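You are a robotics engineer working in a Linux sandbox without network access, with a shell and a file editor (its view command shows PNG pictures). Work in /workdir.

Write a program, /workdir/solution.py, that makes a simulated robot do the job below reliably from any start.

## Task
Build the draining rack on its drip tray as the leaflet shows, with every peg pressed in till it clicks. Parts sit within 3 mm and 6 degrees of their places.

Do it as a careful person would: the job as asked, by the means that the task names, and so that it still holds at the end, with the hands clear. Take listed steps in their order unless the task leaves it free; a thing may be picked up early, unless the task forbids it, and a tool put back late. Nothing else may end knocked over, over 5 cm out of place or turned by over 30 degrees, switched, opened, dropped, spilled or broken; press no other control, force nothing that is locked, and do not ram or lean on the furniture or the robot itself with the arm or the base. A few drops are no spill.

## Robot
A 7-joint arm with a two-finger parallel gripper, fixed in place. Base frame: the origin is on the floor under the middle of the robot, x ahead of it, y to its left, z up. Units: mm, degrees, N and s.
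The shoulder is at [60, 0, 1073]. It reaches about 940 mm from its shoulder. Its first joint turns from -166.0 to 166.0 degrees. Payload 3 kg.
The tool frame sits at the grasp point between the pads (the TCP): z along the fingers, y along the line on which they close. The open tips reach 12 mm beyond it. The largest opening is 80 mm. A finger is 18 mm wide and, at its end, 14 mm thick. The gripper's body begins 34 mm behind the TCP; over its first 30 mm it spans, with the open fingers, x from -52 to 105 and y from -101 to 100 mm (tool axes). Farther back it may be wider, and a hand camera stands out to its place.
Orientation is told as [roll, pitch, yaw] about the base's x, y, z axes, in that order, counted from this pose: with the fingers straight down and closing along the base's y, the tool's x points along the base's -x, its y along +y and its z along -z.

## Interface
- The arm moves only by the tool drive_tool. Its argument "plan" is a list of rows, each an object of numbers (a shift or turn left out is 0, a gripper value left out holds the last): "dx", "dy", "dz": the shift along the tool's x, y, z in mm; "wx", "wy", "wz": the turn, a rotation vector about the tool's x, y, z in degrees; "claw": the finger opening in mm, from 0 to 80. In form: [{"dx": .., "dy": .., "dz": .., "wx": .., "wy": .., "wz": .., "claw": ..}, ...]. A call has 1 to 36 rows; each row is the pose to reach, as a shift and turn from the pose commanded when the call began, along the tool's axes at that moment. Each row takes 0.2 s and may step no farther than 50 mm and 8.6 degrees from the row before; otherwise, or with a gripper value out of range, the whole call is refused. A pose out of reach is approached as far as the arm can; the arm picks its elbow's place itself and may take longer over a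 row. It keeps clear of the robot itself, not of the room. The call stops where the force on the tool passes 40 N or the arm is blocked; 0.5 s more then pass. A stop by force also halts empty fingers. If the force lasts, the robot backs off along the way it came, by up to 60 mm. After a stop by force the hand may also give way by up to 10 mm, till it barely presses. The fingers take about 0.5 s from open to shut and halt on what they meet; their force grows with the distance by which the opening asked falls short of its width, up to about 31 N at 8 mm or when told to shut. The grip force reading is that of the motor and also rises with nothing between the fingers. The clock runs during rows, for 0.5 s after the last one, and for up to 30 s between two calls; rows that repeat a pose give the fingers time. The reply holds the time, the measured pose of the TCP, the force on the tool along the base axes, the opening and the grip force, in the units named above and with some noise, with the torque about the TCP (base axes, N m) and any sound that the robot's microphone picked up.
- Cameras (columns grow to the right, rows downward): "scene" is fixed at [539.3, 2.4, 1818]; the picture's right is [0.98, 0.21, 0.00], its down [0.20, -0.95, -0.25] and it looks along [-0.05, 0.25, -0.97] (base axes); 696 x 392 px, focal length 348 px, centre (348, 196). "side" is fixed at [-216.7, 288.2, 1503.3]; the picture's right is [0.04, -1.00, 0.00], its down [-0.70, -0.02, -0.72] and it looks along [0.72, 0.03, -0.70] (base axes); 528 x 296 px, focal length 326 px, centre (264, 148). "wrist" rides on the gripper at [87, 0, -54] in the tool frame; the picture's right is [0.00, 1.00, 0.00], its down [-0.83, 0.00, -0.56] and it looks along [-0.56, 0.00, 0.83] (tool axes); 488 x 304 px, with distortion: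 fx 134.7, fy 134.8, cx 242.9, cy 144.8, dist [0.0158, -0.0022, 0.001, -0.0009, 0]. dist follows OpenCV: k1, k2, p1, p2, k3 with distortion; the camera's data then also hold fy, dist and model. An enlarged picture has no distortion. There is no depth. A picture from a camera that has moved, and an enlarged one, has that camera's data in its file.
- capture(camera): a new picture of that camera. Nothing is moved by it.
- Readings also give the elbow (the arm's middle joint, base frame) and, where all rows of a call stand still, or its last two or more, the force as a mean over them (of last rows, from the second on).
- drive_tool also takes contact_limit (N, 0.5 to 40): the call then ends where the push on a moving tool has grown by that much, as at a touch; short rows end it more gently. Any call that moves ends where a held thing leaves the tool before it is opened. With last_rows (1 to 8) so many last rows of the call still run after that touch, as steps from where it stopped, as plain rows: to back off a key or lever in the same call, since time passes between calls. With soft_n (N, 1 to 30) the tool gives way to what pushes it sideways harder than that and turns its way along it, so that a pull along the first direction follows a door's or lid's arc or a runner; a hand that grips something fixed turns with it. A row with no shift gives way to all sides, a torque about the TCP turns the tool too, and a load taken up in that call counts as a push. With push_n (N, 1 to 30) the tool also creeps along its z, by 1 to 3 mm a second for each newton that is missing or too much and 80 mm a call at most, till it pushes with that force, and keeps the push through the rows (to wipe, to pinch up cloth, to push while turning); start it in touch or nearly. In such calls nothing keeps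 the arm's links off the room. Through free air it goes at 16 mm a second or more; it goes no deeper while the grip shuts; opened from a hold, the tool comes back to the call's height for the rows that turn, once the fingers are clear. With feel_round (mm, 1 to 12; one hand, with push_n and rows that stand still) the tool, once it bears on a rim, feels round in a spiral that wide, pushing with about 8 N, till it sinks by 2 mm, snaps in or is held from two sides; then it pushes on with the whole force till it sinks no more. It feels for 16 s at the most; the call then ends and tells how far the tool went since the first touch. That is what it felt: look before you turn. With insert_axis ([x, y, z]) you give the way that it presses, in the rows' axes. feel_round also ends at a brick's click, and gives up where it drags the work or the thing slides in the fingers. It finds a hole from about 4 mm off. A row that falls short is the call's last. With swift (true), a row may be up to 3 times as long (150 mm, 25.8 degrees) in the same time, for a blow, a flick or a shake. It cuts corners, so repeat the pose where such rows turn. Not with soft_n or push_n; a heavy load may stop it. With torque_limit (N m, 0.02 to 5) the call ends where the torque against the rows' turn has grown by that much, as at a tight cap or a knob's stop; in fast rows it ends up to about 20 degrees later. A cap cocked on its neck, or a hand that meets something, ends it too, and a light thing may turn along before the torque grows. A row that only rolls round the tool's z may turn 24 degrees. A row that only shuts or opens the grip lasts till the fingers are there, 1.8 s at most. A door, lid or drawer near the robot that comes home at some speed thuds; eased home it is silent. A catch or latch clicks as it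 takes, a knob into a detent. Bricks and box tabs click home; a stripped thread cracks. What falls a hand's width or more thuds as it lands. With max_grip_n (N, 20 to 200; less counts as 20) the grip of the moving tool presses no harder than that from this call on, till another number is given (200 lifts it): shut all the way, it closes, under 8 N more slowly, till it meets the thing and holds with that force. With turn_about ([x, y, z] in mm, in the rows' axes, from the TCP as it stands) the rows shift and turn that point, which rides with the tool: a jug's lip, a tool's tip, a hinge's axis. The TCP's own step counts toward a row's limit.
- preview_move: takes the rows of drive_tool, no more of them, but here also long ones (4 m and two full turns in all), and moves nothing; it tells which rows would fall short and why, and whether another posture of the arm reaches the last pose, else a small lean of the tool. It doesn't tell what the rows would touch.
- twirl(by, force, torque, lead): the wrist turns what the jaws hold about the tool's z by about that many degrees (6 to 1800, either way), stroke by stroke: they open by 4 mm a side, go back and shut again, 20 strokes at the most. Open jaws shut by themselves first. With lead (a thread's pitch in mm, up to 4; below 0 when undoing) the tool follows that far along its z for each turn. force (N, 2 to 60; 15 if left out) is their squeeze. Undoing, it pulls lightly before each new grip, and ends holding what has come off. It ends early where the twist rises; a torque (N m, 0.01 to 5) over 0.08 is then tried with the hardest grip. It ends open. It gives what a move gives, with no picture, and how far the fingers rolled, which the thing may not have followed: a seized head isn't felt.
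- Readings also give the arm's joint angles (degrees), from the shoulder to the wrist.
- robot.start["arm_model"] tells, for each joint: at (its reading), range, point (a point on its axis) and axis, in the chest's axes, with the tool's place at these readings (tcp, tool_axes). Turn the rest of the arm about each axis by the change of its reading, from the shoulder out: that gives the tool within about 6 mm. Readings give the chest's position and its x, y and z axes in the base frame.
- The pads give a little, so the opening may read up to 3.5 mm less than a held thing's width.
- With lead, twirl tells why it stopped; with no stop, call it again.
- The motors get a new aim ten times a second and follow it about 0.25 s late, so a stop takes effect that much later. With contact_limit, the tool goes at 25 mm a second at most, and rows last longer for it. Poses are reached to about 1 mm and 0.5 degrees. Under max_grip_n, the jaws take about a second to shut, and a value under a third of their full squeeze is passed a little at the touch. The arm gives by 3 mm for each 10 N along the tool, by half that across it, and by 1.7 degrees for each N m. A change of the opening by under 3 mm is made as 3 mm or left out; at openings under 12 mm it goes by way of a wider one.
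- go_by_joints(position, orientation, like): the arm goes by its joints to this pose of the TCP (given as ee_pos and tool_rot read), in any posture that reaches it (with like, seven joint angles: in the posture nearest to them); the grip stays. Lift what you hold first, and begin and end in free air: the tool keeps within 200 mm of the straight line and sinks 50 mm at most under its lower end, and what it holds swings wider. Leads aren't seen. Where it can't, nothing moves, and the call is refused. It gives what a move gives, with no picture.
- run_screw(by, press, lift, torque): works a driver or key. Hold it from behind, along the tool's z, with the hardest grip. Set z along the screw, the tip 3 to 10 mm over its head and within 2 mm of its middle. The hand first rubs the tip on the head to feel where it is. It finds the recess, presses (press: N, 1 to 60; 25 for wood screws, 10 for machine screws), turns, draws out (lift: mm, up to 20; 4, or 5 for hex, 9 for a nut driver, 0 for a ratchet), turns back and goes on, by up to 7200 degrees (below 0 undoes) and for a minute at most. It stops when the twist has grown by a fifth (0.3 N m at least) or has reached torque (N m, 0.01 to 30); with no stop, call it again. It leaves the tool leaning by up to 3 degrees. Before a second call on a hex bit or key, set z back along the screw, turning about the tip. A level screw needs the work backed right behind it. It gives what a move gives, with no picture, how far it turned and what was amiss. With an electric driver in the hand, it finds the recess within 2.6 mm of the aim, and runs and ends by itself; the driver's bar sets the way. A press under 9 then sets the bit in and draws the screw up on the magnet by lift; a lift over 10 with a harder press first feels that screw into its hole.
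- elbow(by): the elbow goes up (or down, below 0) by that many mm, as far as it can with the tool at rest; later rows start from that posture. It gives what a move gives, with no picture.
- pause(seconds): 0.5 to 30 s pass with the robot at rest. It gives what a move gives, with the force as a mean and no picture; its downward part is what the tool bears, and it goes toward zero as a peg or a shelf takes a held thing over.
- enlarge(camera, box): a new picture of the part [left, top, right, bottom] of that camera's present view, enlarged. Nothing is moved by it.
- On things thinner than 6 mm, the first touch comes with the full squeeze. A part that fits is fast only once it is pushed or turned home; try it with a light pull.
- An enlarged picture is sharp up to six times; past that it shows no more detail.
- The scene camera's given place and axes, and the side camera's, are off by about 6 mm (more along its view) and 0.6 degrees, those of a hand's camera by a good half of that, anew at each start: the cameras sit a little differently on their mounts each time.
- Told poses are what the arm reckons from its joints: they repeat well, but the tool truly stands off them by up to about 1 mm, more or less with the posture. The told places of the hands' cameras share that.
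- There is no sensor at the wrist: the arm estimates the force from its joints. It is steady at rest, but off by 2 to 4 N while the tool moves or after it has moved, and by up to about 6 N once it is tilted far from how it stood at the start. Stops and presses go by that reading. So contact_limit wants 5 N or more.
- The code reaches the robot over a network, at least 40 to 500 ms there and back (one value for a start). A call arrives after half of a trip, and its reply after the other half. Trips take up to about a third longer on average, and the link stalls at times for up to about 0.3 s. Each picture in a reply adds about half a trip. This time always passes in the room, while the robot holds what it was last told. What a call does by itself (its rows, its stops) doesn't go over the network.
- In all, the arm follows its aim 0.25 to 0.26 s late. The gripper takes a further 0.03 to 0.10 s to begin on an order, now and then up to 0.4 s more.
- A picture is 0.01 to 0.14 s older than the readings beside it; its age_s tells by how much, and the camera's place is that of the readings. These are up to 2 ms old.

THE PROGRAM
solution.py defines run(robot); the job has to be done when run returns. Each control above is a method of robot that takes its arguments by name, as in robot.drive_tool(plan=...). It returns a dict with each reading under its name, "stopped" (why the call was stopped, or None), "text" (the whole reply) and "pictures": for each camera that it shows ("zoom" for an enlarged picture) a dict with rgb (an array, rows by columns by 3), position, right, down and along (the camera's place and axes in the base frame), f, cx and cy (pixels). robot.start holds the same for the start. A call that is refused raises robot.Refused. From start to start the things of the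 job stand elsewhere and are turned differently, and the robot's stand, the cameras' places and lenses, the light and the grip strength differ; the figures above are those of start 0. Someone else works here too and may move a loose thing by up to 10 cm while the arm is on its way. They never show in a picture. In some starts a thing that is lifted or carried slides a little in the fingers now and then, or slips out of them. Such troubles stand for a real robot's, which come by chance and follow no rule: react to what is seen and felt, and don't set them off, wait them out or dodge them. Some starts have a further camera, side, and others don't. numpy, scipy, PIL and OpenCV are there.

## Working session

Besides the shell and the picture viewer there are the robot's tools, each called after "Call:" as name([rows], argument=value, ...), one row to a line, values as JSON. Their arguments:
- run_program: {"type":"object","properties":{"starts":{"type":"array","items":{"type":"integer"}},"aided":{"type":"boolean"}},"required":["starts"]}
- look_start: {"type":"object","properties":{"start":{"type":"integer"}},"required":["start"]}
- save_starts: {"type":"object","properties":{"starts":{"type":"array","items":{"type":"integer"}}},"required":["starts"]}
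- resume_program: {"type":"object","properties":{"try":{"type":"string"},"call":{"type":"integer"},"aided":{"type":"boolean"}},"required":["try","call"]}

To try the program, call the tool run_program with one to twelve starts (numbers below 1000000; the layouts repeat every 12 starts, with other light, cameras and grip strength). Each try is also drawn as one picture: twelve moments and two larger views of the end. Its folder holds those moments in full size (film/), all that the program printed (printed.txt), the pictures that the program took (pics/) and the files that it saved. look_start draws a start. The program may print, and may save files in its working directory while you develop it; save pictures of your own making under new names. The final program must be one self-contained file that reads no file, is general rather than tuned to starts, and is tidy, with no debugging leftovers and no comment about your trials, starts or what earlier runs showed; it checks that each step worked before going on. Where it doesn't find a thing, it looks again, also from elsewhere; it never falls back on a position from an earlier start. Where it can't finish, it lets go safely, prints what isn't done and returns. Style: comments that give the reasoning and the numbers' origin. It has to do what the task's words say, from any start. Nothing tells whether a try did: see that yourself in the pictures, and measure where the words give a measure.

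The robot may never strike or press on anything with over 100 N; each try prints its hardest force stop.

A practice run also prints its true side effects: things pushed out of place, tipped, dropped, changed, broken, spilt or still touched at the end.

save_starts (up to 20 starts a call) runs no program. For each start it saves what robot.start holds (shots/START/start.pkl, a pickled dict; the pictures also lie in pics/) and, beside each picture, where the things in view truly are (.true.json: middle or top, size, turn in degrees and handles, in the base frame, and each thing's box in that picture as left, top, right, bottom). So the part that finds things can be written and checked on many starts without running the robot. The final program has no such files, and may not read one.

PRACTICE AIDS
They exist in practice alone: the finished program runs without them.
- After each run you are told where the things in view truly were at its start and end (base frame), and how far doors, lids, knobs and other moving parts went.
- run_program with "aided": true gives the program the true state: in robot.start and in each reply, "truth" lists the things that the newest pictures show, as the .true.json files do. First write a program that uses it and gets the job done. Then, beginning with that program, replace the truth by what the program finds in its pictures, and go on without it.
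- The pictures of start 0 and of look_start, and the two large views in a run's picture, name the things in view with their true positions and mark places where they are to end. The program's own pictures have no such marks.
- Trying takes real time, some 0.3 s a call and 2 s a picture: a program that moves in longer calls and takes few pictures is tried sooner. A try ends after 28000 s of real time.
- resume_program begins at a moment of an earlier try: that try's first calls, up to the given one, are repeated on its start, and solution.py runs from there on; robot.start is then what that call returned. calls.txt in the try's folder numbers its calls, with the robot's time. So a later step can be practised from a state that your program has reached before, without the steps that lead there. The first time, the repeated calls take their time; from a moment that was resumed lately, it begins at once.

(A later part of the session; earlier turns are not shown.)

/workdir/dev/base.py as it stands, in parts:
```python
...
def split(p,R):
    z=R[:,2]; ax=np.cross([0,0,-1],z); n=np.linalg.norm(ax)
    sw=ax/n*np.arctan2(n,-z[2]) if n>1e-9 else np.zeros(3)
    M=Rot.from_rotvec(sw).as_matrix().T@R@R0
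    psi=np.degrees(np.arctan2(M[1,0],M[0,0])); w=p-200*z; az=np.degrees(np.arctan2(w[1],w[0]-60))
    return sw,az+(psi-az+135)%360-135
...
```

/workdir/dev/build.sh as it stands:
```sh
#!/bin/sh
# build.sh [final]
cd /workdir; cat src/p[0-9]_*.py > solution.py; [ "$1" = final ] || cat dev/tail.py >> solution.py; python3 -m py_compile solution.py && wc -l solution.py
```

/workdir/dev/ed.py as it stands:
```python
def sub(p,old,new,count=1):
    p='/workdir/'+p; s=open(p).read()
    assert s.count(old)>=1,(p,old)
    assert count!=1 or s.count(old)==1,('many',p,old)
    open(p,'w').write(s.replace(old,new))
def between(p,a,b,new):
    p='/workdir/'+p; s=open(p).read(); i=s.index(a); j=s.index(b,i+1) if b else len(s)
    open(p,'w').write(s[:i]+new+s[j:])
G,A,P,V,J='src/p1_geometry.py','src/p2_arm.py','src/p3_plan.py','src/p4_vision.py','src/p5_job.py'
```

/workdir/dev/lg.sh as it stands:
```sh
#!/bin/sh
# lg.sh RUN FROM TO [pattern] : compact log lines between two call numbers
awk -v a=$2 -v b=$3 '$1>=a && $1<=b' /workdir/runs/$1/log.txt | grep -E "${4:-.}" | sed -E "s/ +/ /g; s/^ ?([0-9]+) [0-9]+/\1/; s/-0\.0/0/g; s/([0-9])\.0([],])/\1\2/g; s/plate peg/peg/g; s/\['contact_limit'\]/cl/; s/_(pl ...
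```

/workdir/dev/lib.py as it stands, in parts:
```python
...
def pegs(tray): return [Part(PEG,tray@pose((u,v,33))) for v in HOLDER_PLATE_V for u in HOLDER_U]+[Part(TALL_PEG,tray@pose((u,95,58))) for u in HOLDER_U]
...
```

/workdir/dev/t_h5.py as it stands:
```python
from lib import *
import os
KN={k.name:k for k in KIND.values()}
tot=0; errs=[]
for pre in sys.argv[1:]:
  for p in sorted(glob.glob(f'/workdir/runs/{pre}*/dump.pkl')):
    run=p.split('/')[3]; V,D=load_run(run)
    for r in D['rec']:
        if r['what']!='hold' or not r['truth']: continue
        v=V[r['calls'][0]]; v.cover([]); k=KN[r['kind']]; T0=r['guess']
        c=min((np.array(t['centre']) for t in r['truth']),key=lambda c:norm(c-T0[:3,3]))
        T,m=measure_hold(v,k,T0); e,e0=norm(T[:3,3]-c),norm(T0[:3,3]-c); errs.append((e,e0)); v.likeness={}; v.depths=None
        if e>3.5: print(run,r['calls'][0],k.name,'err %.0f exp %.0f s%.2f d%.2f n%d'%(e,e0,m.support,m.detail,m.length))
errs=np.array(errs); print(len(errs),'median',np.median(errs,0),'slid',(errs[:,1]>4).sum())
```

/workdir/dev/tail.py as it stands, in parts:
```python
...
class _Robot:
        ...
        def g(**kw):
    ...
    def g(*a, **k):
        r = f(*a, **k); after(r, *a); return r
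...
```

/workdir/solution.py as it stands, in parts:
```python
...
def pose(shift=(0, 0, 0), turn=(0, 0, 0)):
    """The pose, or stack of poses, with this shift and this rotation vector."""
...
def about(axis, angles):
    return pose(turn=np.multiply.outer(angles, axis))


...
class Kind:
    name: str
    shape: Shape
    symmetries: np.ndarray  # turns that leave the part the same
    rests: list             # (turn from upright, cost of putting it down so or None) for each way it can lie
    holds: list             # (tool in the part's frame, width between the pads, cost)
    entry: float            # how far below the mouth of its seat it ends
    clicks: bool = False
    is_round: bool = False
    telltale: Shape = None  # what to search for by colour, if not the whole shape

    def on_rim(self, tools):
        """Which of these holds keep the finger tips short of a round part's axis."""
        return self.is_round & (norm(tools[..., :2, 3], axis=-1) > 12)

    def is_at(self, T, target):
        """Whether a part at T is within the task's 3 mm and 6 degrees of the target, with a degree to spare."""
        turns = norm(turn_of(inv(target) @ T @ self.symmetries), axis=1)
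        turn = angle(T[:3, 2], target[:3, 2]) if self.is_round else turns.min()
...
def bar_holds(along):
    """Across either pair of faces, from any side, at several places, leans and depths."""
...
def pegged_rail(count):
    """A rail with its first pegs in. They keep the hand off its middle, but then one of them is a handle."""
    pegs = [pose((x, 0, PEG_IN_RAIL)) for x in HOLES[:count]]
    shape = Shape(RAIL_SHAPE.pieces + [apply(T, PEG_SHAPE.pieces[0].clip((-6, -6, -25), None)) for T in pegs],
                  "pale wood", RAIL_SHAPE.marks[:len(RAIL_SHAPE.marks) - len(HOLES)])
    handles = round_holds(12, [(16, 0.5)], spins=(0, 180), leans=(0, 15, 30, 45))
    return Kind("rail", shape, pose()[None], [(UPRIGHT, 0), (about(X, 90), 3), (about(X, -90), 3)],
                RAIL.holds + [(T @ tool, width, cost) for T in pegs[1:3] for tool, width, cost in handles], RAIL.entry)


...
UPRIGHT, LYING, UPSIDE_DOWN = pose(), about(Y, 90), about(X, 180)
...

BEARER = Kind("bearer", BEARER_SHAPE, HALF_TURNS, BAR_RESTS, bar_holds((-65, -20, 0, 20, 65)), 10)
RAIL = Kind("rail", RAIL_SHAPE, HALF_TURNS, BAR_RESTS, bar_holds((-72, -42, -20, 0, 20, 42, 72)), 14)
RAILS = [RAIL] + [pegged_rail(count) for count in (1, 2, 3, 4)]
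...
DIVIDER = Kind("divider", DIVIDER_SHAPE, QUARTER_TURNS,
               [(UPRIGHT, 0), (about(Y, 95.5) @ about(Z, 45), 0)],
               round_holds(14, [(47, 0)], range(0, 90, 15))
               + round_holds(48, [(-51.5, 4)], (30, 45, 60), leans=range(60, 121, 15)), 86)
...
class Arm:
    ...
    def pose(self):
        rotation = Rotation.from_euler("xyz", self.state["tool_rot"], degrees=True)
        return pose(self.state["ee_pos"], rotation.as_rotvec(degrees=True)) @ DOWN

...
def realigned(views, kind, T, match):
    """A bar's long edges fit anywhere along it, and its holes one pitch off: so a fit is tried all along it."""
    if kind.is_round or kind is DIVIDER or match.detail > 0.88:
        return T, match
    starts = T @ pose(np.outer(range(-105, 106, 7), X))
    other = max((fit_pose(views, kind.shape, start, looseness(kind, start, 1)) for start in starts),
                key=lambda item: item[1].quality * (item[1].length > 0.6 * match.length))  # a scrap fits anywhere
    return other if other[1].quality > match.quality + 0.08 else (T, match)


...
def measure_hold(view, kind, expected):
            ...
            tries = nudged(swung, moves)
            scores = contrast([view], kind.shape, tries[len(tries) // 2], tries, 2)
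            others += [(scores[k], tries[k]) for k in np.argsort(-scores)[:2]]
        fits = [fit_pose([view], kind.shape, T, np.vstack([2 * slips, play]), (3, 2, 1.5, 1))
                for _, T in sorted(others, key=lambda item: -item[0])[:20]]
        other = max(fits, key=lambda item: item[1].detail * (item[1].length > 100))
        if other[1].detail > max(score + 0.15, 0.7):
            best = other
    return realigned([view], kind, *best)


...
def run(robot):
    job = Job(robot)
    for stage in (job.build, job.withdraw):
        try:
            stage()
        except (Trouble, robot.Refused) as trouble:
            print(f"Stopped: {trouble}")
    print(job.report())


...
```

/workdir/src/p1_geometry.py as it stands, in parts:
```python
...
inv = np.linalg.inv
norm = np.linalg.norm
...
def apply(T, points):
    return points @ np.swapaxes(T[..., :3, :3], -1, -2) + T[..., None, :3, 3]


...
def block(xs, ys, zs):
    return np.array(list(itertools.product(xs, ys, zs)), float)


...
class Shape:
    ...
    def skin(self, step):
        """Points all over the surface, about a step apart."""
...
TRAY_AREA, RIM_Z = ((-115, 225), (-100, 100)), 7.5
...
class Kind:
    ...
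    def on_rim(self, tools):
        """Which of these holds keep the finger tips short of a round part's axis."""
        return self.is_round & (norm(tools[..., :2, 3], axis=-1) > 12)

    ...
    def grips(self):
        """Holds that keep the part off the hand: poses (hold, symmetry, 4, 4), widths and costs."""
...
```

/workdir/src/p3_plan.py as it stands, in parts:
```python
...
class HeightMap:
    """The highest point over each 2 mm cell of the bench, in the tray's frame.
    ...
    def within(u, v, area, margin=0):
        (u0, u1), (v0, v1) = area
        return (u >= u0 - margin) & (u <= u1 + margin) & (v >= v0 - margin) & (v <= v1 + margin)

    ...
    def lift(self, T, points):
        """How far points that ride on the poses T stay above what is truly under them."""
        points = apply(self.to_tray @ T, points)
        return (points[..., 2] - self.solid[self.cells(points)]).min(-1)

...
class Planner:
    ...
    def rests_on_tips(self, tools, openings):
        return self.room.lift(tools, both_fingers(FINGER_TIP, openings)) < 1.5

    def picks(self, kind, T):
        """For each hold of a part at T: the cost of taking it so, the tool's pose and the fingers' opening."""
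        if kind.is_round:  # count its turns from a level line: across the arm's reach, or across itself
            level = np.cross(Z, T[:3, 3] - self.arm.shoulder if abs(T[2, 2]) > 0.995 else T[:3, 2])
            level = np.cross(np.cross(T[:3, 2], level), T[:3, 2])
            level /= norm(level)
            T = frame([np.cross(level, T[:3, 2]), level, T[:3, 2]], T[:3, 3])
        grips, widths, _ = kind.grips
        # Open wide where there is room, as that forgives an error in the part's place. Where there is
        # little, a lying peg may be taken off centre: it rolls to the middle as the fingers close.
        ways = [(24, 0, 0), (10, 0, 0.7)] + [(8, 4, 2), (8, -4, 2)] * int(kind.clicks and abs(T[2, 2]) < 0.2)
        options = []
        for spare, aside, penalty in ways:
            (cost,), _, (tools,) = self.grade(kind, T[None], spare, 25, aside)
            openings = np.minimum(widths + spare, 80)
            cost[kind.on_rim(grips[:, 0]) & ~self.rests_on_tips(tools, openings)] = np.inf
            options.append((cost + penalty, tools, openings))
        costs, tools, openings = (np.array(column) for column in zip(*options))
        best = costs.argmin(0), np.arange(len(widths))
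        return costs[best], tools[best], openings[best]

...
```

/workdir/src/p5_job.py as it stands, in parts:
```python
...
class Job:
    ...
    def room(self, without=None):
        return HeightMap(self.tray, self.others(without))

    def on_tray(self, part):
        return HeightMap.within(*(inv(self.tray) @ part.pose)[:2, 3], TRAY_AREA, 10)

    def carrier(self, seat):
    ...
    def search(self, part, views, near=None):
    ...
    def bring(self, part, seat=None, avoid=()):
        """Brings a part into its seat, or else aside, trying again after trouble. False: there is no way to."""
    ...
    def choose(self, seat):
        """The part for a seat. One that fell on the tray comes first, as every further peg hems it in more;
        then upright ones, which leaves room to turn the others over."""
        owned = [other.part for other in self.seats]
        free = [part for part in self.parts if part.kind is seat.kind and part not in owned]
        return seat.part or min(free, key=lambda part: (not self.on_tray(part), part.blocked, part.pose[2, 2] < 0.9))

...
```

```bash
cd /workdir/dev; cp -r ../src ../bak/src_041b; cat t_plan.py | head -40; cat res.py; cat go_on.py; cat t_resc.py | head -40
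```

```text
from lib import *
for n in map(int,sys.argv[1:]):
    arm=Arm(FakeRobot(n)); tray=true_tray(n)
    parts=[types.SimpleNamespace(kind=KIND[t['name']],pose=true_pose(t)) for t in truths(n) if 'plate' not in t['name']]
    parts+=[types.SimpleNamespace(kind=PEG,pose=tray@pose((u,v,33))) for v in HOLDER_PLATE_V for u in HOLDER_U]
    seats=[(BEARER,pose((u,0,13),90*Z)) for u in (92,-92)]+[(RAIL,pose((0,v,25))) for v in (42.5,-42.5)]+[(PEG,pose((u,v,63))) for v in (42.5,-42.5) for u in HOLES]+[(POT,pose((*RING,45))),(DIVIDER,pose((*RING,56)))]+[(TALL_PEG,pose((*s,67))) for s in SOCKETS]
    done=[]; out=[]
    for kind,seat in seats:
        part=[p for p in parts if p.kind is kind and not any(p is d for d in done)][0]; done.append(part)
        for k in range(5):
            t=time.time()
            pl=Planner(arm,HeightMap(tray,[p for p in parts if p is not part])).plan(part,tray@seat)
            if pl is None: out.append(kind.name+' FAIL'); part.pose=tray@seat; break
            put=pl.target@inv(pl.in_hand)
            out.append('%s %.0f>%.0f g%s%s'%(kind.name[:4],angle(pl.pick[:3,2],-Z),angle(put[:3,2],-Z),int(inv(pl.in_hand)[2,3].round()),'' if pl.final else ' VIA%s up%s %.1fs'%((inv(tray)@pl.target)[:2,3].round(),pl.target[2,:3].round(),time.time()-t)))
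            part.pose=pl.target
            if pl.final: break
    print(n,' | '.join(out).replace(', ',','))
# res.py RUN EXPFILE CALL [DROP] (CALL = number of a BRING line in the log): solution.py that restores the job's state from RUN's dump and runs experiment(job) (for resume_program)
import sys,pickle,glob,re,numpy as np
D=pickle.load(open(f'/workdir/runs/{sys.argv[1]}/dump.pkl','rb'))
n=int(sys.argv[1].split('start')[1])%12
st=pickle.load(open(f'/workdir/shots/{n}/start.pkl','rb'))
L=lambda a:np.asarray(a).round(6).tolist()
src=''.join(open(f).read() for f in sorted(glob.glob('/workdir/src/p[0-9]_*.py')))+open('/workdir/dev/tail.py').read()
call=int(sys.argv[3]); S=D['states'][call]
src+=f"""
_DROP={sys.argv[4] if len(sys.argv)>4 else {}}
_STATE={S!r}
{open(sys.argv[2]).read()}
def _resumed(robot):
    robot.start={{**robot.start,**robot._r.pause(seconds=0.5),'pictures':robot._r.capture(camera='wrist')['pictures']}}
    job=Job(robot); job.tray=np.array(_STATE['tray']); job.camera.mount=np.array({L(D['mount'])}); job.camera.white=np.array({L(D['white'])})
    job.parts=[Part(_KINDS[k],np.array(T),a,b) for k,T,a,b in _STATE['parts']]
    for s,i in zip(job.seats,_STATE['seats']): s.part=None if i is None else job.parts[i] if i>=0 else Part(PEG,None,True)
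    job.arm.bench=job.tray; experiment(job)
_run=_resumed
"""
open('/workdir/solution.py','w').write(src); compile(src,'s','exec')
def experiment(job):
    job.fill_seats(); job.inspect(); print(job.report())
from lib import *
import sys
def mk(n,npegs):
    j=Job(FakeRobot(n)); j.tray=tr=true_tray(n); j.parts=pegs(tr)
    for t in truths(n):
        if t['name'] in('cutlery pot','cutlery divider'): j.parts.append(Part(KIND[t['name']],true_pose(t)))
    for s in j.seats[:4]:
        s.part=Part(s.kind,j.target(s),True); j.parts.append(s.part)
    for s in j.seats[4:4+npegs]:
        s.part=j.parts.pop(0); s.part.seated=True; r=s.on[0].part; r.kind=RAILS[RAILS.index(r.kind)+1]
    return j
cases=[('rim far',2,(37,91,6),0),('rim far',5,(0,91,6),0),('rim near',1,(0,-91,6),0),('middle',5,(0,10,6),0),('middle diag',3,(10,0,6),30),('groove',3,(305,-60,-1),90),('channel',3,(259,-40,-1),90),('channel',6,(232,0,-1),90),('bearer',2,(118,-10,6),90),('across',4,(294,-55,15),10),('ringside',4,(170,0,6),5)]
for n in map(int,sys.argv[1:]):
  for name,k,p,yaw in cases:
    j=mk(n,k); peg=j.parts[0]; peg.pose=j.tray@pose(p,yaw*Z)@LYING; seat=j.seats[4+k]; t=time.time()
    pl=Planner(j.arm,j.room(peg)); plan=pl.plan(peg,j.target(seat))
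    if plan: r='plan open %.0f grip %s'%(plan.opening,inv(plan.in_hand)[:3,3].round())
    else:
        s=pl.shove(peg)
        if s: r='shove %s'%(s[1]@j.tray[:3,:3]).round()
        else:
            try:
                o=j.obstacles(peg,j.target(seat)); r=str([(x.kind.name,*(inv(j.tray)@x.pose)[:2,3].round().astype(int).tolist()) for x in o])
                for x in o:
                    pp=Planner(j.arm,j.room(x)).plan(x,None,(peg.pose[:3,3],j.target(seat)[:3,3]))
                    if pp: x.pose=pp.target; r+=' >%s'%(inv(j.tray)@pp.target)[:3,3].round()
                    else: r+=' NONE'
            except Trouble as e: r=str(e)
    print(n,name,k,'%.0fs'%(time.time()-t),r,flush=True)
```

```bash
cd /workdir/dev; nproc; (python3 t_resc.py 0 > /tmp/resc_old.txt 2>&1 &) ; for n in 0 1 2 3 4 5 6 7 8 9 10 11; do echo $n; done | xargs -P 4 -I{} sh -c 'python3 t_plan.py {} > /tmp/plan_old_{}.txt 2>&1'; sleep 20; cat /tmp/resc_old.txt
```

```text
2
0 rim far 2 5s plan open 20 grip [ 6. -6. 15.]
0 rim far 5 47s [('rail', 0, 42)] >[-270.  -20.    6.]
0 rim near 1 4s plan open 20 grip [ 8.  2. 30.]
0 middle 5 20s [('rail', 0, 42)] >[-270.  -20.    6.]
```

```bash
cd /workdir/dev; sleep 120; cat /tmp/resc_old.txt; python3 - <<'E'
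from ed import *
sub(P,"""            cost[kind.on_rim(grips[:, 0]) & ~self.rests_on_tips(tools, openings)] = np.inf
""","""            cost[kind.on_rim(grips[:, 0]) & ~self.rests_on_tips(tools, openings)] = np.inf
            cost[~self.can_close(tools, openings)] = np.inf
""")
sub(P,"""    def picks(self, kind, T):
""","""    def can_close(self, tools, openings):
        \"\"\"Whether nothing but the part would come between the finger tips; the tray's rim easily does.\"\"\"
        gaps = block((-9, 0, 9), [0], [12]) + np.multiply.outer(openings, np.outer(np.linspace(-0.5, 0.5, 28), Y))[:, :, None]
        return self.room.lift(tools, gaps.reshape(len(tools), -1, 3)) > 0

    def picks(self, kind, T):
""")
sub(J,"""        return HeightMap.within(*(inv(self.tray) @ part.pose)[:2, 3], TRAY_AREA, 10)
""","""        u, v, _ = apply(inv(self.tray) @ part.pose, part.kind.shape.skin(8)).T
        return HeightMap.within(u, v, TRAY_AREA, 10).any()
""")
sub(P,"""        gaps = block((-9, 0, 9), [0], [12]) + np.multiply.outer(openings, np.outer(np.linspace(-0.5, 0.5, 28), Y))[:, :, None]
        return self.room.lift(tools, gaps.reshape(len(tools), -1, 3)) > 0
""","""        gap = block((-9, 0, 9), np.linspace(-0.5, 0.5, 28), (12,))  # y as a share of the opening
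        return self.room.lift(tools, gap * (X + Z + np.multiply.outer(openings, Y))[:, None]) > 0
""")
E
grep -n "on_tray" ../src/p5_job.py
```

```text
0 rim far 2 5s plan open 20 grip [ 6. -6. 15.]
0 rim far 5 47s [('rail', 0, 42)] >[-270.  -20.    6.]
0 rim near 1 4s plan open 20 grip [ 8.  2. 30.]
0 middle 5 20s [('rail', 0, 42)] >[-270.  -20.    6.]
0 middle diag 3 20s [('rail', 0, 42)] >[-240.   -5.    6.]
0 groove 3 17s [('tall peg', 330, 95), ('tall peg', 280, 95), ('plate peg', 330, 40), ('plate peg', 280, 40), ('plate peg', 330, -15), ('plate peg', 280, -15)] >[-225.   -5.   58.] >[-345.  -50.   58.] >[-330.   70.   33.] >[-255. -140.   33.] >[ -75. -155.   33.] >[-180.   70.   33.]
0 channel 3 14s [('pot', 234, -179), ('tall peg', 280, 95), ('plate peg', 280, 40), ('plate peg', 280, -15)] >[-225.   -5.   38.] >[-345.  -80.   58.] >[-345.   70.   33.] >[ 465. -155.   33.]
0 channel 6 1s plan open 36 grip [-14.   0. -12.]
0 bearer 2 25s [('rail', 0, -42), ('rail', 0, 42), ('bearer', 92, 0)] >[-240.   -5.    6.] >[-270.  -50.    6.] >[ -75. -155.    6.]
0 across 4 20s [('pot', 234, -179)] >[-315.  -35.   38.]
0 ringside 4 2s plan open 22 grip [ -9.   0. -30.]
61:    def on_tray(self, part):
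383:        self.jostled |= self.on_tray(part)
630:                self.jostled |= self.on_tray(part)
674:        return seat.part or min(free, key=lambda part: (not self.on_tray(part), part.blocked, part.pose[2, 2] < 0.9))
689:                if self.on_tray(part) or self.choose(seat).blocked:  # else its fellows go first, and make room
```

```bash
cd /workdir/dev; (python3 t_resc.py 0 > /tmp/resc_new.txt 2>&1 &) ; for n in 0 1 2 3 4 5 6 7 8 9 10 11; do python3 t_plan.py $n > /tmp/plan_new_$n.txt 2>&1; done; for n in 0 1 2 3 4 5 6 7 8 9 10 11; do diff <(sed -E 's/ [0-9.]+s//g' /tmp/plan_old_$n.txt | tr '|' '\n') <(sed -E 's/ [0-9.]+s//g' /tmp/plan_new_$n.txt| tr '|' '\n') > /dev/null || (echo differs $n; cat /tmp/plan_old_$n.txt /tmp/plan_new_$n.txt); done; sleep 100; cat /tmp/resc_new.txt; head -c 400 /tmp/plan_new_0.txt
```

```text
0 rim far 2 2s plan open 20 grip [-14.   0. -12.]
0 rim far 5 18s [('rail', 0, 42)] >[-270.  -20.    6.]
0 rim near 1 2s plan open 20 grip [-14.   0. -25.]
0 middle 5 17s [('rail', 0, 42)] >[-270.  -20.    6.]
0 middle diag 3 21s [('rail', 0, 42)] >[-240.   -5.    6.]
0 groove 3 18s [('tall peg', 330, 95), ('tall peg', 280, 95), ('plate peg', 330, 40), ('plate peg', 280, 40), ('plate peg', 330, -15), ('plate peg', 280, -15)] >[-225.   -5.   58.] >[-345.  -50.   58.] >[-330.   70.   33.] >[-255. -140.   33.] >[ -75. -155.   33.] >[-180.   70.   33.]
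0 channel 3 14s [('pot', 234, -179), ('tall peg', 280, 95), ('plate peg', 280, 40), ('plate peg', 280, -15)] >[-225.   -5.   38.] >[-345.  -80.   58.] >[-345.   70.   33.] >[ 465. -155.   33.]
0 channel 6 12s [('pot', 234, -179), ('tall peg', 280, 95)] >[-225.   -5.   38.] >[ 435. -155.   58.]
0 bearer 2 24s [('rail', 0, -42), ('rail', 0, 42), ('bearer', 92, 0)] >[-240.   -5.    6.] >[-270.  -50.    6.] >[ -75. -155.    6.]
0 across 4 19s [('pot', 234, -179)] >[-315.  -35.   38.]
0 ringside 4 1s plan open 22 grip [ -9.   0. -30.]
0 bear 0>0 g3 | bear 0>0 g8 | rail 0>0 g3 | rail 0>0 g0 VIA[-345.  -50.] up[0. 1. 0.] 2.4s | rail 30>60 g0 VIA[-345.  -50.] up[-1.  0.  0.] 2.3s | rail 60>30 g13 | plat 10>10 g20 | plat 0>0 g12 | plat 0>0 g12 | plat 0>0 g12 | plat 0>0 g12 | plat 0>0 g12 | plat 10>10 g12 | plat 20>20 g12 | pot 0>0 g20 | divi 0>0 g47 | tall 0>0 g46 | tall 10>10 g46
```

```bash
cd /workdir/dev; grep BRING ../runs/041_start9609/log.txt | sed -n 1,6p; C=$(awk '/BRING rail seat 2/{print $1}' ../runs/041_start9609/log.txt | head -1); cat > exp_one.py <<'E'
def experiment(job):
    seat = next(s for s in job.seats if not s.filled); part = job.choose(seat)
    print(job.bring(part, seat))
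E
python3 res.py 041_start9609 exp_one.py $C; grep -n "^44[2-5]" ../runs/041_start9609/calls.txt | cut -c1-150
```

```text
 54   102 BRING bearer seat 0
 80   141 BRING bearer seat 1
106   179 BRING rail seat 2
134   216 BRING rail seat 3
160   251 BRING plate peg seat 4
220   325 BRING rail seat 2
442:442 635.5 s drive_tool
443:443 637.1 s drive_tool
444:444 638.6 s drive_tool
445:445 641.2 s drive_tool
```

```bash
cd /workdir/dev; ./lg.sh 041_start9609 160 235 . 170; grep BRING ../runs/041_start9609/log.txt | sed -n 6,30p | tr '\n' ';'
```

```text
160 see rail True [ 0.1 -41.3 25. ] up[0,0,1] s0.94 d0.94 n1831 c0.79 ERR[-0.9 0.2 -0.3] tilt 0/0 v018
160 BRING peg seat 4
162 SQUARE [ 35. 26. -24. 109. 14. 48. -4.] [ 13. 24. 0. 109. 0. 47. 5.] None
165 see peg True [ 280.1 -125.5 33. ] up[0,0,1] s0.83 d0.78 n253 c0.63 ERR[-0.9 0.1 -0.3] tilt 0/0 v019
166 PLAN peg lean 10>10 grip [-0. -0. 12.] open 36 FINAL [-63.1 43.4 63. ] up[0,0,1]
177 CARRY True [91,91,90,99,101,101,101,105,105,105,105,105,84,105,105,105,114]
178 hold d [-0.1 0.1 -0.4] [-0. 0. 0.] s0.86 d0.77 fits1 n 52 w 11.1 ERR[ 0.9 1.5 16.9] tilt 0/3 EXP[ 1. 1.4 16.4] tilt 0/3 v020
191 [] z 816.7 F [-6.2,-2.8,9] w 11.1 []
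192 [] z 816.4 F [-5.6,-3.4,12.7] w 11.1 []
193 [] z 816.0 F [-5.6,-2.6,15.2] w 11.1 []
194 [] z 815.2 F [-5,-3.1,18.6] w 11.1 []
195 [] z 813.7 F [-2.4,-0.9,18.2] w 11.1 []
196 [] z 812.3 F [-4.5,-2.4,21.4] w 11.1 []
197 [] z 811.2 F [-2.6,-1.9,23.4] w 11.1 []
198 [] z 810.7 F [-5,-3.2,27.2] w 11.1 []
199 hold d [0. 0.1 0.1] [-0. -0. 0.] s0.34 d0.43 fits1 n 52 w 11.1 ERR[10.8 11.7 10.9] tilt 0/32 EXP[10.8 11.6 11. ] tilt 0/32 v021
200 [] z 810.4 F [-1.3,0.6,14.2] w 11.1 []
202 TROUBLE ('it did not click',) [-62.9 39.4 81.7] up[-0.17,0,-0.99] [31.1,35.5,10.9,109,-12.4,26.8,5.2] ['0.38']
207 TRAY [-0. 0. 0.] ['0.93'] v022
211 see rail True [-0.9 42.8 27.5] up[0,-0.29,0.96] s0.96 d0.96 n2144 c0.74 ERR[-1.3 0.6 -0.8] tilt 17/17 v023
213 SQUARE [ 21. 40. 22. 80. -16. 63. -51.] [ 37. 38. 1. 80. -1. 62. -59.] None
216 see rail False [-1.7 40.9 32.8] up[0,-0.11,0.99] s0.62 d0.60 n1395 c0.43 ERR[-3.2 -0.2 4.6] tilt 7/17 v024
220 see rail False [-1. 41.5 25. ] up[0,0,1] s0.50 d0.50 n1175 c0.34 ERR[-2.2 -0.3 -3.2] tilt 0/17 v025
220 BRING rail seat 2
224 see bearer True [91.8 -0.2 13. ] up[0,0,1] s0.83 d0.80 n722 c0.65 ERR[-0.9 -0.2 -0.2] tilt 0/0 v026
228 see bearer True [-92.3 0.9 13. ] up[0,0,1] s0.89 d0.82 n713 c0.66 ERR[-0.6 0.3 -0.2] tilt 0/0 v027
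232 see rail True [-0.8 42.7 27.2] up[0,-0.29,0.96] s0.96 d0.96 n2139 c0.72 ERR[-1.2 0.4 -1. ] tilt 17/17 v028
233 PLAN rail lean 0>0 grip [-20. 0. 3.] open 44 FINAL [ 0. 42.5 25. ] up[0,0,1]
220   325 BRING rail seat 2;258   373 BRING plate peg seat 4;294   421 BRING rail aside;317   473 BRING rail aside;343   509 BRING bearer aside;368   541 BRING plate peg aside;394   575 BRING bearer seat 1;424   613 BRING rail seat 2;564   842 BRING rail seat 3;598   887 BRING plate peg seat 4;630   930 BRING plate peg seat 5;661   969 BRING plate peg seat 6;694  1010 BRING plate peg seat 7;726  1048 BRING plate peg seat 8;757  1086 BRING plate peg seat 9;788  1126 BRING plate peg seat 10;820  1169 BRING plate peg seat 11;954  1353 BRING pot seat 12;985  1394 BRING divider seat 13;1012  1431 BRING tall peg seat 14;1044  1468 BRING tall peg seat 15;
```

```bash
cd /workdir/dev; python3 res.py 041_start9609 exp_one.py 424; ls ../runs | tail -1
```

```text
041_start9617
```

Call:
resume_program(try="041_start9609", call=443, aided=true)

```text
start 9609: the program ran to its end; ended at 703 s after 44 calls; force stops 0; side effects: none; picture: runs/042_start9609/film.png
truly, at the start (base frame, mm): short bearer middle [395.0, 313.0, 758.0], turned -42.0 degrees; short bearer middle [237.0, 558.0, 758.0], turned 51.0 degrees; peg rail middle [368.0, 552.0, 758.0], turned 45.0 degrees; peg rail middle [329.0, 590.0, 758.0], turned 45.0 degrees; cutlery pot middle [932.0, 62.0, 790.0], turned 120.0 degrees; cutlery divider middle [738.0, -1.0, 799.0], turned -154.0 degrees; plate peg middle [679.0, 85.0, 785.0], turned -45.0 degrees; plate peg middle [718.0, 124.0, 785.0], turned -45.0 degrees; plate peg middle [757.0, 163.0, 785.0], turned -45.0 degrees; plate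 peg middle [796.0, 202.0, 785.0], turned -45.0 degrees; plate peg middle [714.0, 49.0, 785.0], turned -45.0 degrees; plate peg middle [753.0, 88.0, 785.0], turned -45.0 degrees; plate peg middle [792.0, 127.0, 785.0], turned -45.0 degrees; plate peg middle [831.0, 166.0, 785.0], turned -45.0 degrees; tall glass peg middle [834.0, 240.0, 810.0], turned -45.0 degrees; tall glass peg middle [870.0, 205.0, 810.0], turned -45.0 degrees
truly, at the end (base frame, mm): short bearer middle [635.0, 307.0, 765.0], turned 45.0 degrees; short bearer middle [505.0, 437.0, 765.0], turned 45.0 degrees; peg rail middle [600.0, 402.0, 777.0], turned -45.0 degrees; peg rail middle [311.0, 558.0, 758.0], turned 45.0 degrees; cutlery pot middle [932.0, 62.0, 790.0], turned 120.0 degrees; cutlery divider middle [738.0, -1.0, 799.0], turned -155.0 degrees; plate peg middle [428.0, 441.0, 751.0], turned -45.0 degrees; plate peg middle [718.0, 124.0, 785.0], turned -45.0 degrees; plate peg middle [757.0, 163.0, 785.0], turned -45.0 degrees; plate peg middle [796.0, 202.0, 785.0], turned -45.0 degrees; plate peg middle [714.0, 50.0, 785.0], turned -45.0 degrees; plate peg middle [753.0, 88.0, 785.0], turned -45.0 degrees; plate peg middle [792.0, 127.0, 785.0], turned -45.0 degrees; plate peg middle [831.0, 166.0, 785.0], turned -45.0 degrees; tall glass peg middle [834.0, 240.0, 810.0], turned -45.0 degrees; tall glass peg middle [870.0, 205.0, 810.0], turned -45.0 degrees
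True
```

```bash
cd /workdir/dev; ./lg.sh 042_start9609 0 50 'PLAN|TROUB|TRAY|see|hold' 170; ./build.sh
```

```text
9 see rail False [ 101.1 -173.9 1.5] up[02,1,03] s0.56 d0.44 n3529 c0.48 ERR[-38.8 -50. -4.7] tilt 92/0 v001
17 see rail True [ 92.8 -111.7 5.9] up[0,0,1] s0.97 d0.96 n1964 c0.82 ERR[-0.8 -0. -0.4] tilt 0/0 v002
18 PLAN rail lean 0>0 grip [20. -0. 16.] open 30 FINAL [ 0. 42.5 25. ] up[0,0,1]
29 hold d [ 0.2 -1.4 -0.1] [-0.1 0.1 -0. ] s0.99 d0.99 fits1 n 465 w 19.7 ERR[-1.2 -0.6 -0.4] tilt 0/0 EXP[-0.1 0.3 -0.5] tilt 0/0 v003
38 TRAY [-0. 0. 0.] ['0.93'] v004
42 see rail True [ 0.6 43.5 25. ] up[0,0,1] s0.94 d0.94 n1825 c0.76 ERR[-0.7 0. -0.3] tilt 0/0 v005
2275 solution.py
```

```bash
cd /workdir; python3 - <<'E'
import glob,re,numpy as np
from collections import defaultdict
D=defaultdict(list)
for f in sorted(glob.glob('runs/04[01]_*/log.txt')+glob.glob('runs/039_*/log.txt')):
    kind=None;first=False
    for l in open(f):
        if ' PLAN ' in l and 'none' not in l:
            kind=l.split('PLAN ')[1].split(' lean')[0]; first=True; g=re.search(r'grip \[(.*?)\]',l).group(1).split()
            if kind in('rail','bearer'): kind+=' z%d'%round(float(g[2]))
        m=re.search(r'hold d \[(.*?)\] \[(.*?)\].*ERR\[(.*?)\].*EXP\[(.*?)\]',l)
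        if m and first:
            first=False
            d,r,e,x=(np.array(k.split(),float) for k in m.groups())
            if abs(x[2])<3: D[kind].append(np.r_[d,e,x])
for k,v in sorted(D.items()):
    v=np.array(v); print(k.ljust(12),len(v),'d',v[:,:3].mean(0).round(2),v[:,:3].std(0).round(2),'err',v[:,3:5].mean(0).round(2),v[:,3:5].std(0).round(2),'exp',v[:,6:8].mean(0).round(2),v[:,6:8].std(0).round(2))
E
grep -c feel_round runs/04[01]_*/log.txt runs/039_*/log.txt | tr '\n' ' ' | sed 's/runs\///g; s/\/log.txt//g'
```

```text
bearer z0    3 d [ 0.33 -0.17  1.13] [0.52 0.54 0.69] err [0.1  0.47] [0.54 0.66] exp [0.4 0.2] [0.41 0.29]
bearer z13   3 d [-0.27 -0.47  0.73] [0.05 0.39 0.63] err [-0.47  0.43] [0.75 0.09] exp [-0.2   0.43] [0.71 0.12]
bearer z16   1 d [ 0.4 -0.2  0.4] [0. 0. 0.] err [ 0.1 -0.4] [0. 0.] exp [0.3 0. ] [0. 0.]
bearer z21   1 d [ 0.1 -0.3 -0.8] [0. 0. 0.] err [ 0.1 -0.1] [0. 0.] exp [0.  0.1] [0. 0.]
bearer z3    28 d [-3.27 -0.2   0.2 ] [15.78  0.34  0.34] err [2.52 2.51] [11.39 11.39] exp [0.05 0.36] [0.69 0.73]
bearer z8    25 d [-0.08 -0.19  0.23] [0.53 0.37 0.56] err [0.1 0.2] [0.63 0.62] exp [-0.1  0.3] [0.6  0.55]
divider      32 d [-1.04  0.13  0.4 ] [2.66 0.44 1.71] err [0.77 0.31] [0.8  0.75] exp [ 0.23 -0.26] [1.09 0.83]
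plate peg    210 d [-0.04 -0.01  0.16] [0.14 0.49 0.45] err [0.02 0.04] [0.75 0.61] exp [0.03 0.02] [0.72 0.61]
pot          29 d [-0.26  0.08  0.04] [0.42 0.48 0.54] err [ 0.04 -0.06] [0.76 0.68] exp [-0.08 -0.15] [0.87 0.68]
rail z0      4 d [ 0.7  -0.22  0.55] [0.92 1.04 0.5 ] err [-0.1   0.48] [0.95 1.2 ] exp [0.  0.4] [0.89 0.6 ]
rail z13     3 d [-0.2  -0.23 -0.17] [0.57 1.24 0.34] err [-0.1  0.6] [1.   0.43] exp [-0.1   0.97] [0.28 0.65]
rail z16     4 d [ 0.45 -0.4   0.38] [0.5  1.01 0.25] err [-0.05 -0.03] [0.96 0.75] exp [0.1  0.17] [0.37 0.44]
rail z3      51 d [ 1.87 -0.19  0.11] [8.64 0.97 0.45] err [-0.11 -0.01] [6.11 6.11] exp [-0.02  0.  ] [0.74 0.92]
rail z8      4 d [-0.62  0.28 -0.3 ] [0.33 0.79 0.58] err [ 0.13 -0.12] [0.73 0.88] exp [-0.08  0.12] [0.53 0.44]
tall peg     50 d [-0.03 -0.08  0.45] [0.14 0.35 0.29] err [-0.36 -0.09] [0.86 0.62] exp [-0.42 -0.02] [0.9  0.58]
040_start8401:0 040_start8410:0 040_start9605:0 041_start9600:0 041_start9601:0 041_start9602:0 041_start9603:0 041_start9604:0 041_start9606:0 041_start9607:0 041_start9608:0 041_start9609:2 041_start9610:0 041_start9611:1 041_start9617:0 039_start8400:0 039_start8401:0 039_start8402:0 039_start8403:3 039_start8404:1 039_start8405:0 039_start8406:0 039_start8407:0 039_start8408:0 039_start8409:0 039_start8410:0 039_start8411:0 
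```

```bash
cd /workdir; python3 - <<'E'
import glob,re,numpy as np
from collections import defaultdict
D=defaultdict(list)
u=np.array([1,-1])/2**.5; v_=np.array([1,1])/2**.5
for f in sorted(glob.glob('runs/04[01]_*/log.txt')+glob.glob('runs/03[0-9]_*/log.txt')):
    kind=None;first=False
    for l in open(f):
        if ' PLAN ' in l and 'none' not in l:
            kind=l.split('PLAN ')[1].split(' lean')[0]; first='FINAL' in l
        m=re.search(r'hold d \[(.*?)\] \[(.*?)\].*ERR\[(.*?)\].*EXP\[(.*?)\]',l)
        if m and first:
            first=False
            d,r,e,x=(np.array(k.split(),float) for k in m.groups())
            if abs(x[2])<3 and np.linalg.norm(d)<4: D[kind].append(np.r_[e[:2]@u,e[:2]@v_,x[:2]@u,x[:2]@v_])
for k,v in sorted(D.items()):
    v=np.array(v); print(k.ljust(12),len(v),'measured u,v',v[:,:2].mean(0).round(2),v[:,:2].std(0).round(2),'expected u,v',v[:,2:].mean(0).round(2),v[:,2:].std(0).round(2))
E
```

```text
bearer       67 measured u,v [-0.02  0.32] [0.57 0.64] expected u,v [-0.26  0.17] [0.63 0.63]
divider      43 measured u,v [0.28 0.85] [0.87 0.62] expected u,v [0.29 0.39] [0.84 0.81]
plate peg    256 measured u,v [0.   0.03] [0.66 0.72] expected u,v [0.02 0.04] [0.72 0.63]
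pot          35 measured u,v [0.02 0.05] [0.69 0.72] expected u,v [ 0.06 -0.14] [0.69 0.79]
rail         69 measured u,v [-0.01 -0.07] [1.01 0.9 ] expected u,v [-0.06  0.07] [0.93 0.45]
tall peg     60 measured u,v [-0.17 -0.29] [0.73 0.78] expected u,v [-0.25 -0.29] [0.83 0.66]
```

```bash
cd /workdir/dev; python3 - <<'E'
from ed import *
sub(G,"""    is_round: bool = False
""","""    is_round: bool = False
    is_bar: bool = False
""")
sub(G,"""    return Kind("rail", shape, pose()[None], [(UPRIGHT, 0), (about(X, 90), 3), (about(X, -90), 3)],
                RAIL.holds + [(T @ tool, width, cost) for T in pegs[1:3] for tool, width, cost in handles], RAIL.entry)
""","""    holds = RAIL.holds + [(T @ tool, width, cost) for T in pegs[1:3] for tool, width, cost in handles]
    return Kind("rail", shape, pose()[None], [(UPRIGHT, 0), (about(X, 90), 3), (about(X, -90), 3)],
                holds, RAIL.entry, is_bar=True)
""")
sub(G,"bar_holds((-65, -20, 0, 20, 65)), 10)","bar_holds((-65, -20, 0, 20, 65)), 10, is_bar=True)")
sub(G,"bar_holds((-72, -42, -20, 0, 20, 42, 72)), 14)","bar_holds((-72, -42, -20, 0, 20, 42, 72)), 14, is_bar=True)")
sub(V,"    if kind.is_round or kind is DIVIDER or match.detail > 0.88:","    if not kind.is_bar or match.detail > 0.88:")
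sub(V,"""    return realigned([view], kind, *best)
""","""    T, match = realigned([view], kind, *best)
    if kind.is_bar:  # the pads centre it to 0.5 mm, which is better than the picture tells
        T = pose(y * (y @ (expected - T)[:3, 3])) @ T
    return T, match
""")
E
./build.sh; awk 'length>120' ../solution.py | head -3 | cut -c1-80; timeout 550 python3 t_h5.py 041 2>&1 | tail -15
```

```text
2280 solution.py
_NAMES = {'bearer': 'short bearer', 'rail': 'peg rail', 'plate peg': 'plate peg'
    yaw = ' yaw %.1f/%.0f' % ((np.degrees(np.arctan2(T[1, 0], T[0, 0])) + 90) % 
                    part = j.load[0]; rg = _L.setdefault('rng', np.random.defaul
041_start9609 178 plate peg err 4 exp 17 s0.83 d0.80 n99
041_start9609 199 plate peg err 19 exp 19 s0.43 d0.49 n106
041_start9609 876 plate peg err 6 exp 6 s0.77 d0.74 n119
041_start9617 616 divider err 17 exp 3 s0.73 d0.70 n67
221 median [1.25 1.13] slid 4
```

```bash
cd /workdir/dev; python3 - <<'E'
from ed import *
sub(J,"""        except (Trouble, robot.Refused) as trouble:
            print(f"Stopped: {trouble}")
""","""        except Exception as trouble:  # whatever went wrong, the hand is still freed and the outcome told
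            print(f"Stopped: {trouble}")
""")
E
./build.sh final; cd ..; awk 'length>120' solution.py | wc -l; python3 -m pyflakes solution.py 2>&1 | head; python3 - <<'E'
import ast,re,collections
s=open('/workdir/solution.py').read(); t=ast.parse(s)
names=set()
for n in ast.walk(t):
    if isinstance(n,(ast.FunctionDef,ast.ClassDef)): names.add(n.name)
    if isinstance(n,ast.Name) and isinstance(n.ctx,ast.Store): names.add(n.id)
    if isinstance(n,ast.alias): names.add((n.asname or n.name))
    if isinstance(n,ast.arg): names.add(n.arg)
print([n for n in names if len(re.findall(r'\b'+re.escape(n)+r'\b',s))<2])
E
grep -nE "truth|open\(|pickle|sleep|start ?[0-9]" solution.py; cp solution.py bak/final_043.py; cp -r src bak/src_043
```

```text
2133 solution.py
0
python3.13: No module named pyflakes
[]
807:                    # The shut tips are 28 long along the way; they start 4 behind it and 4 over the bench.
```

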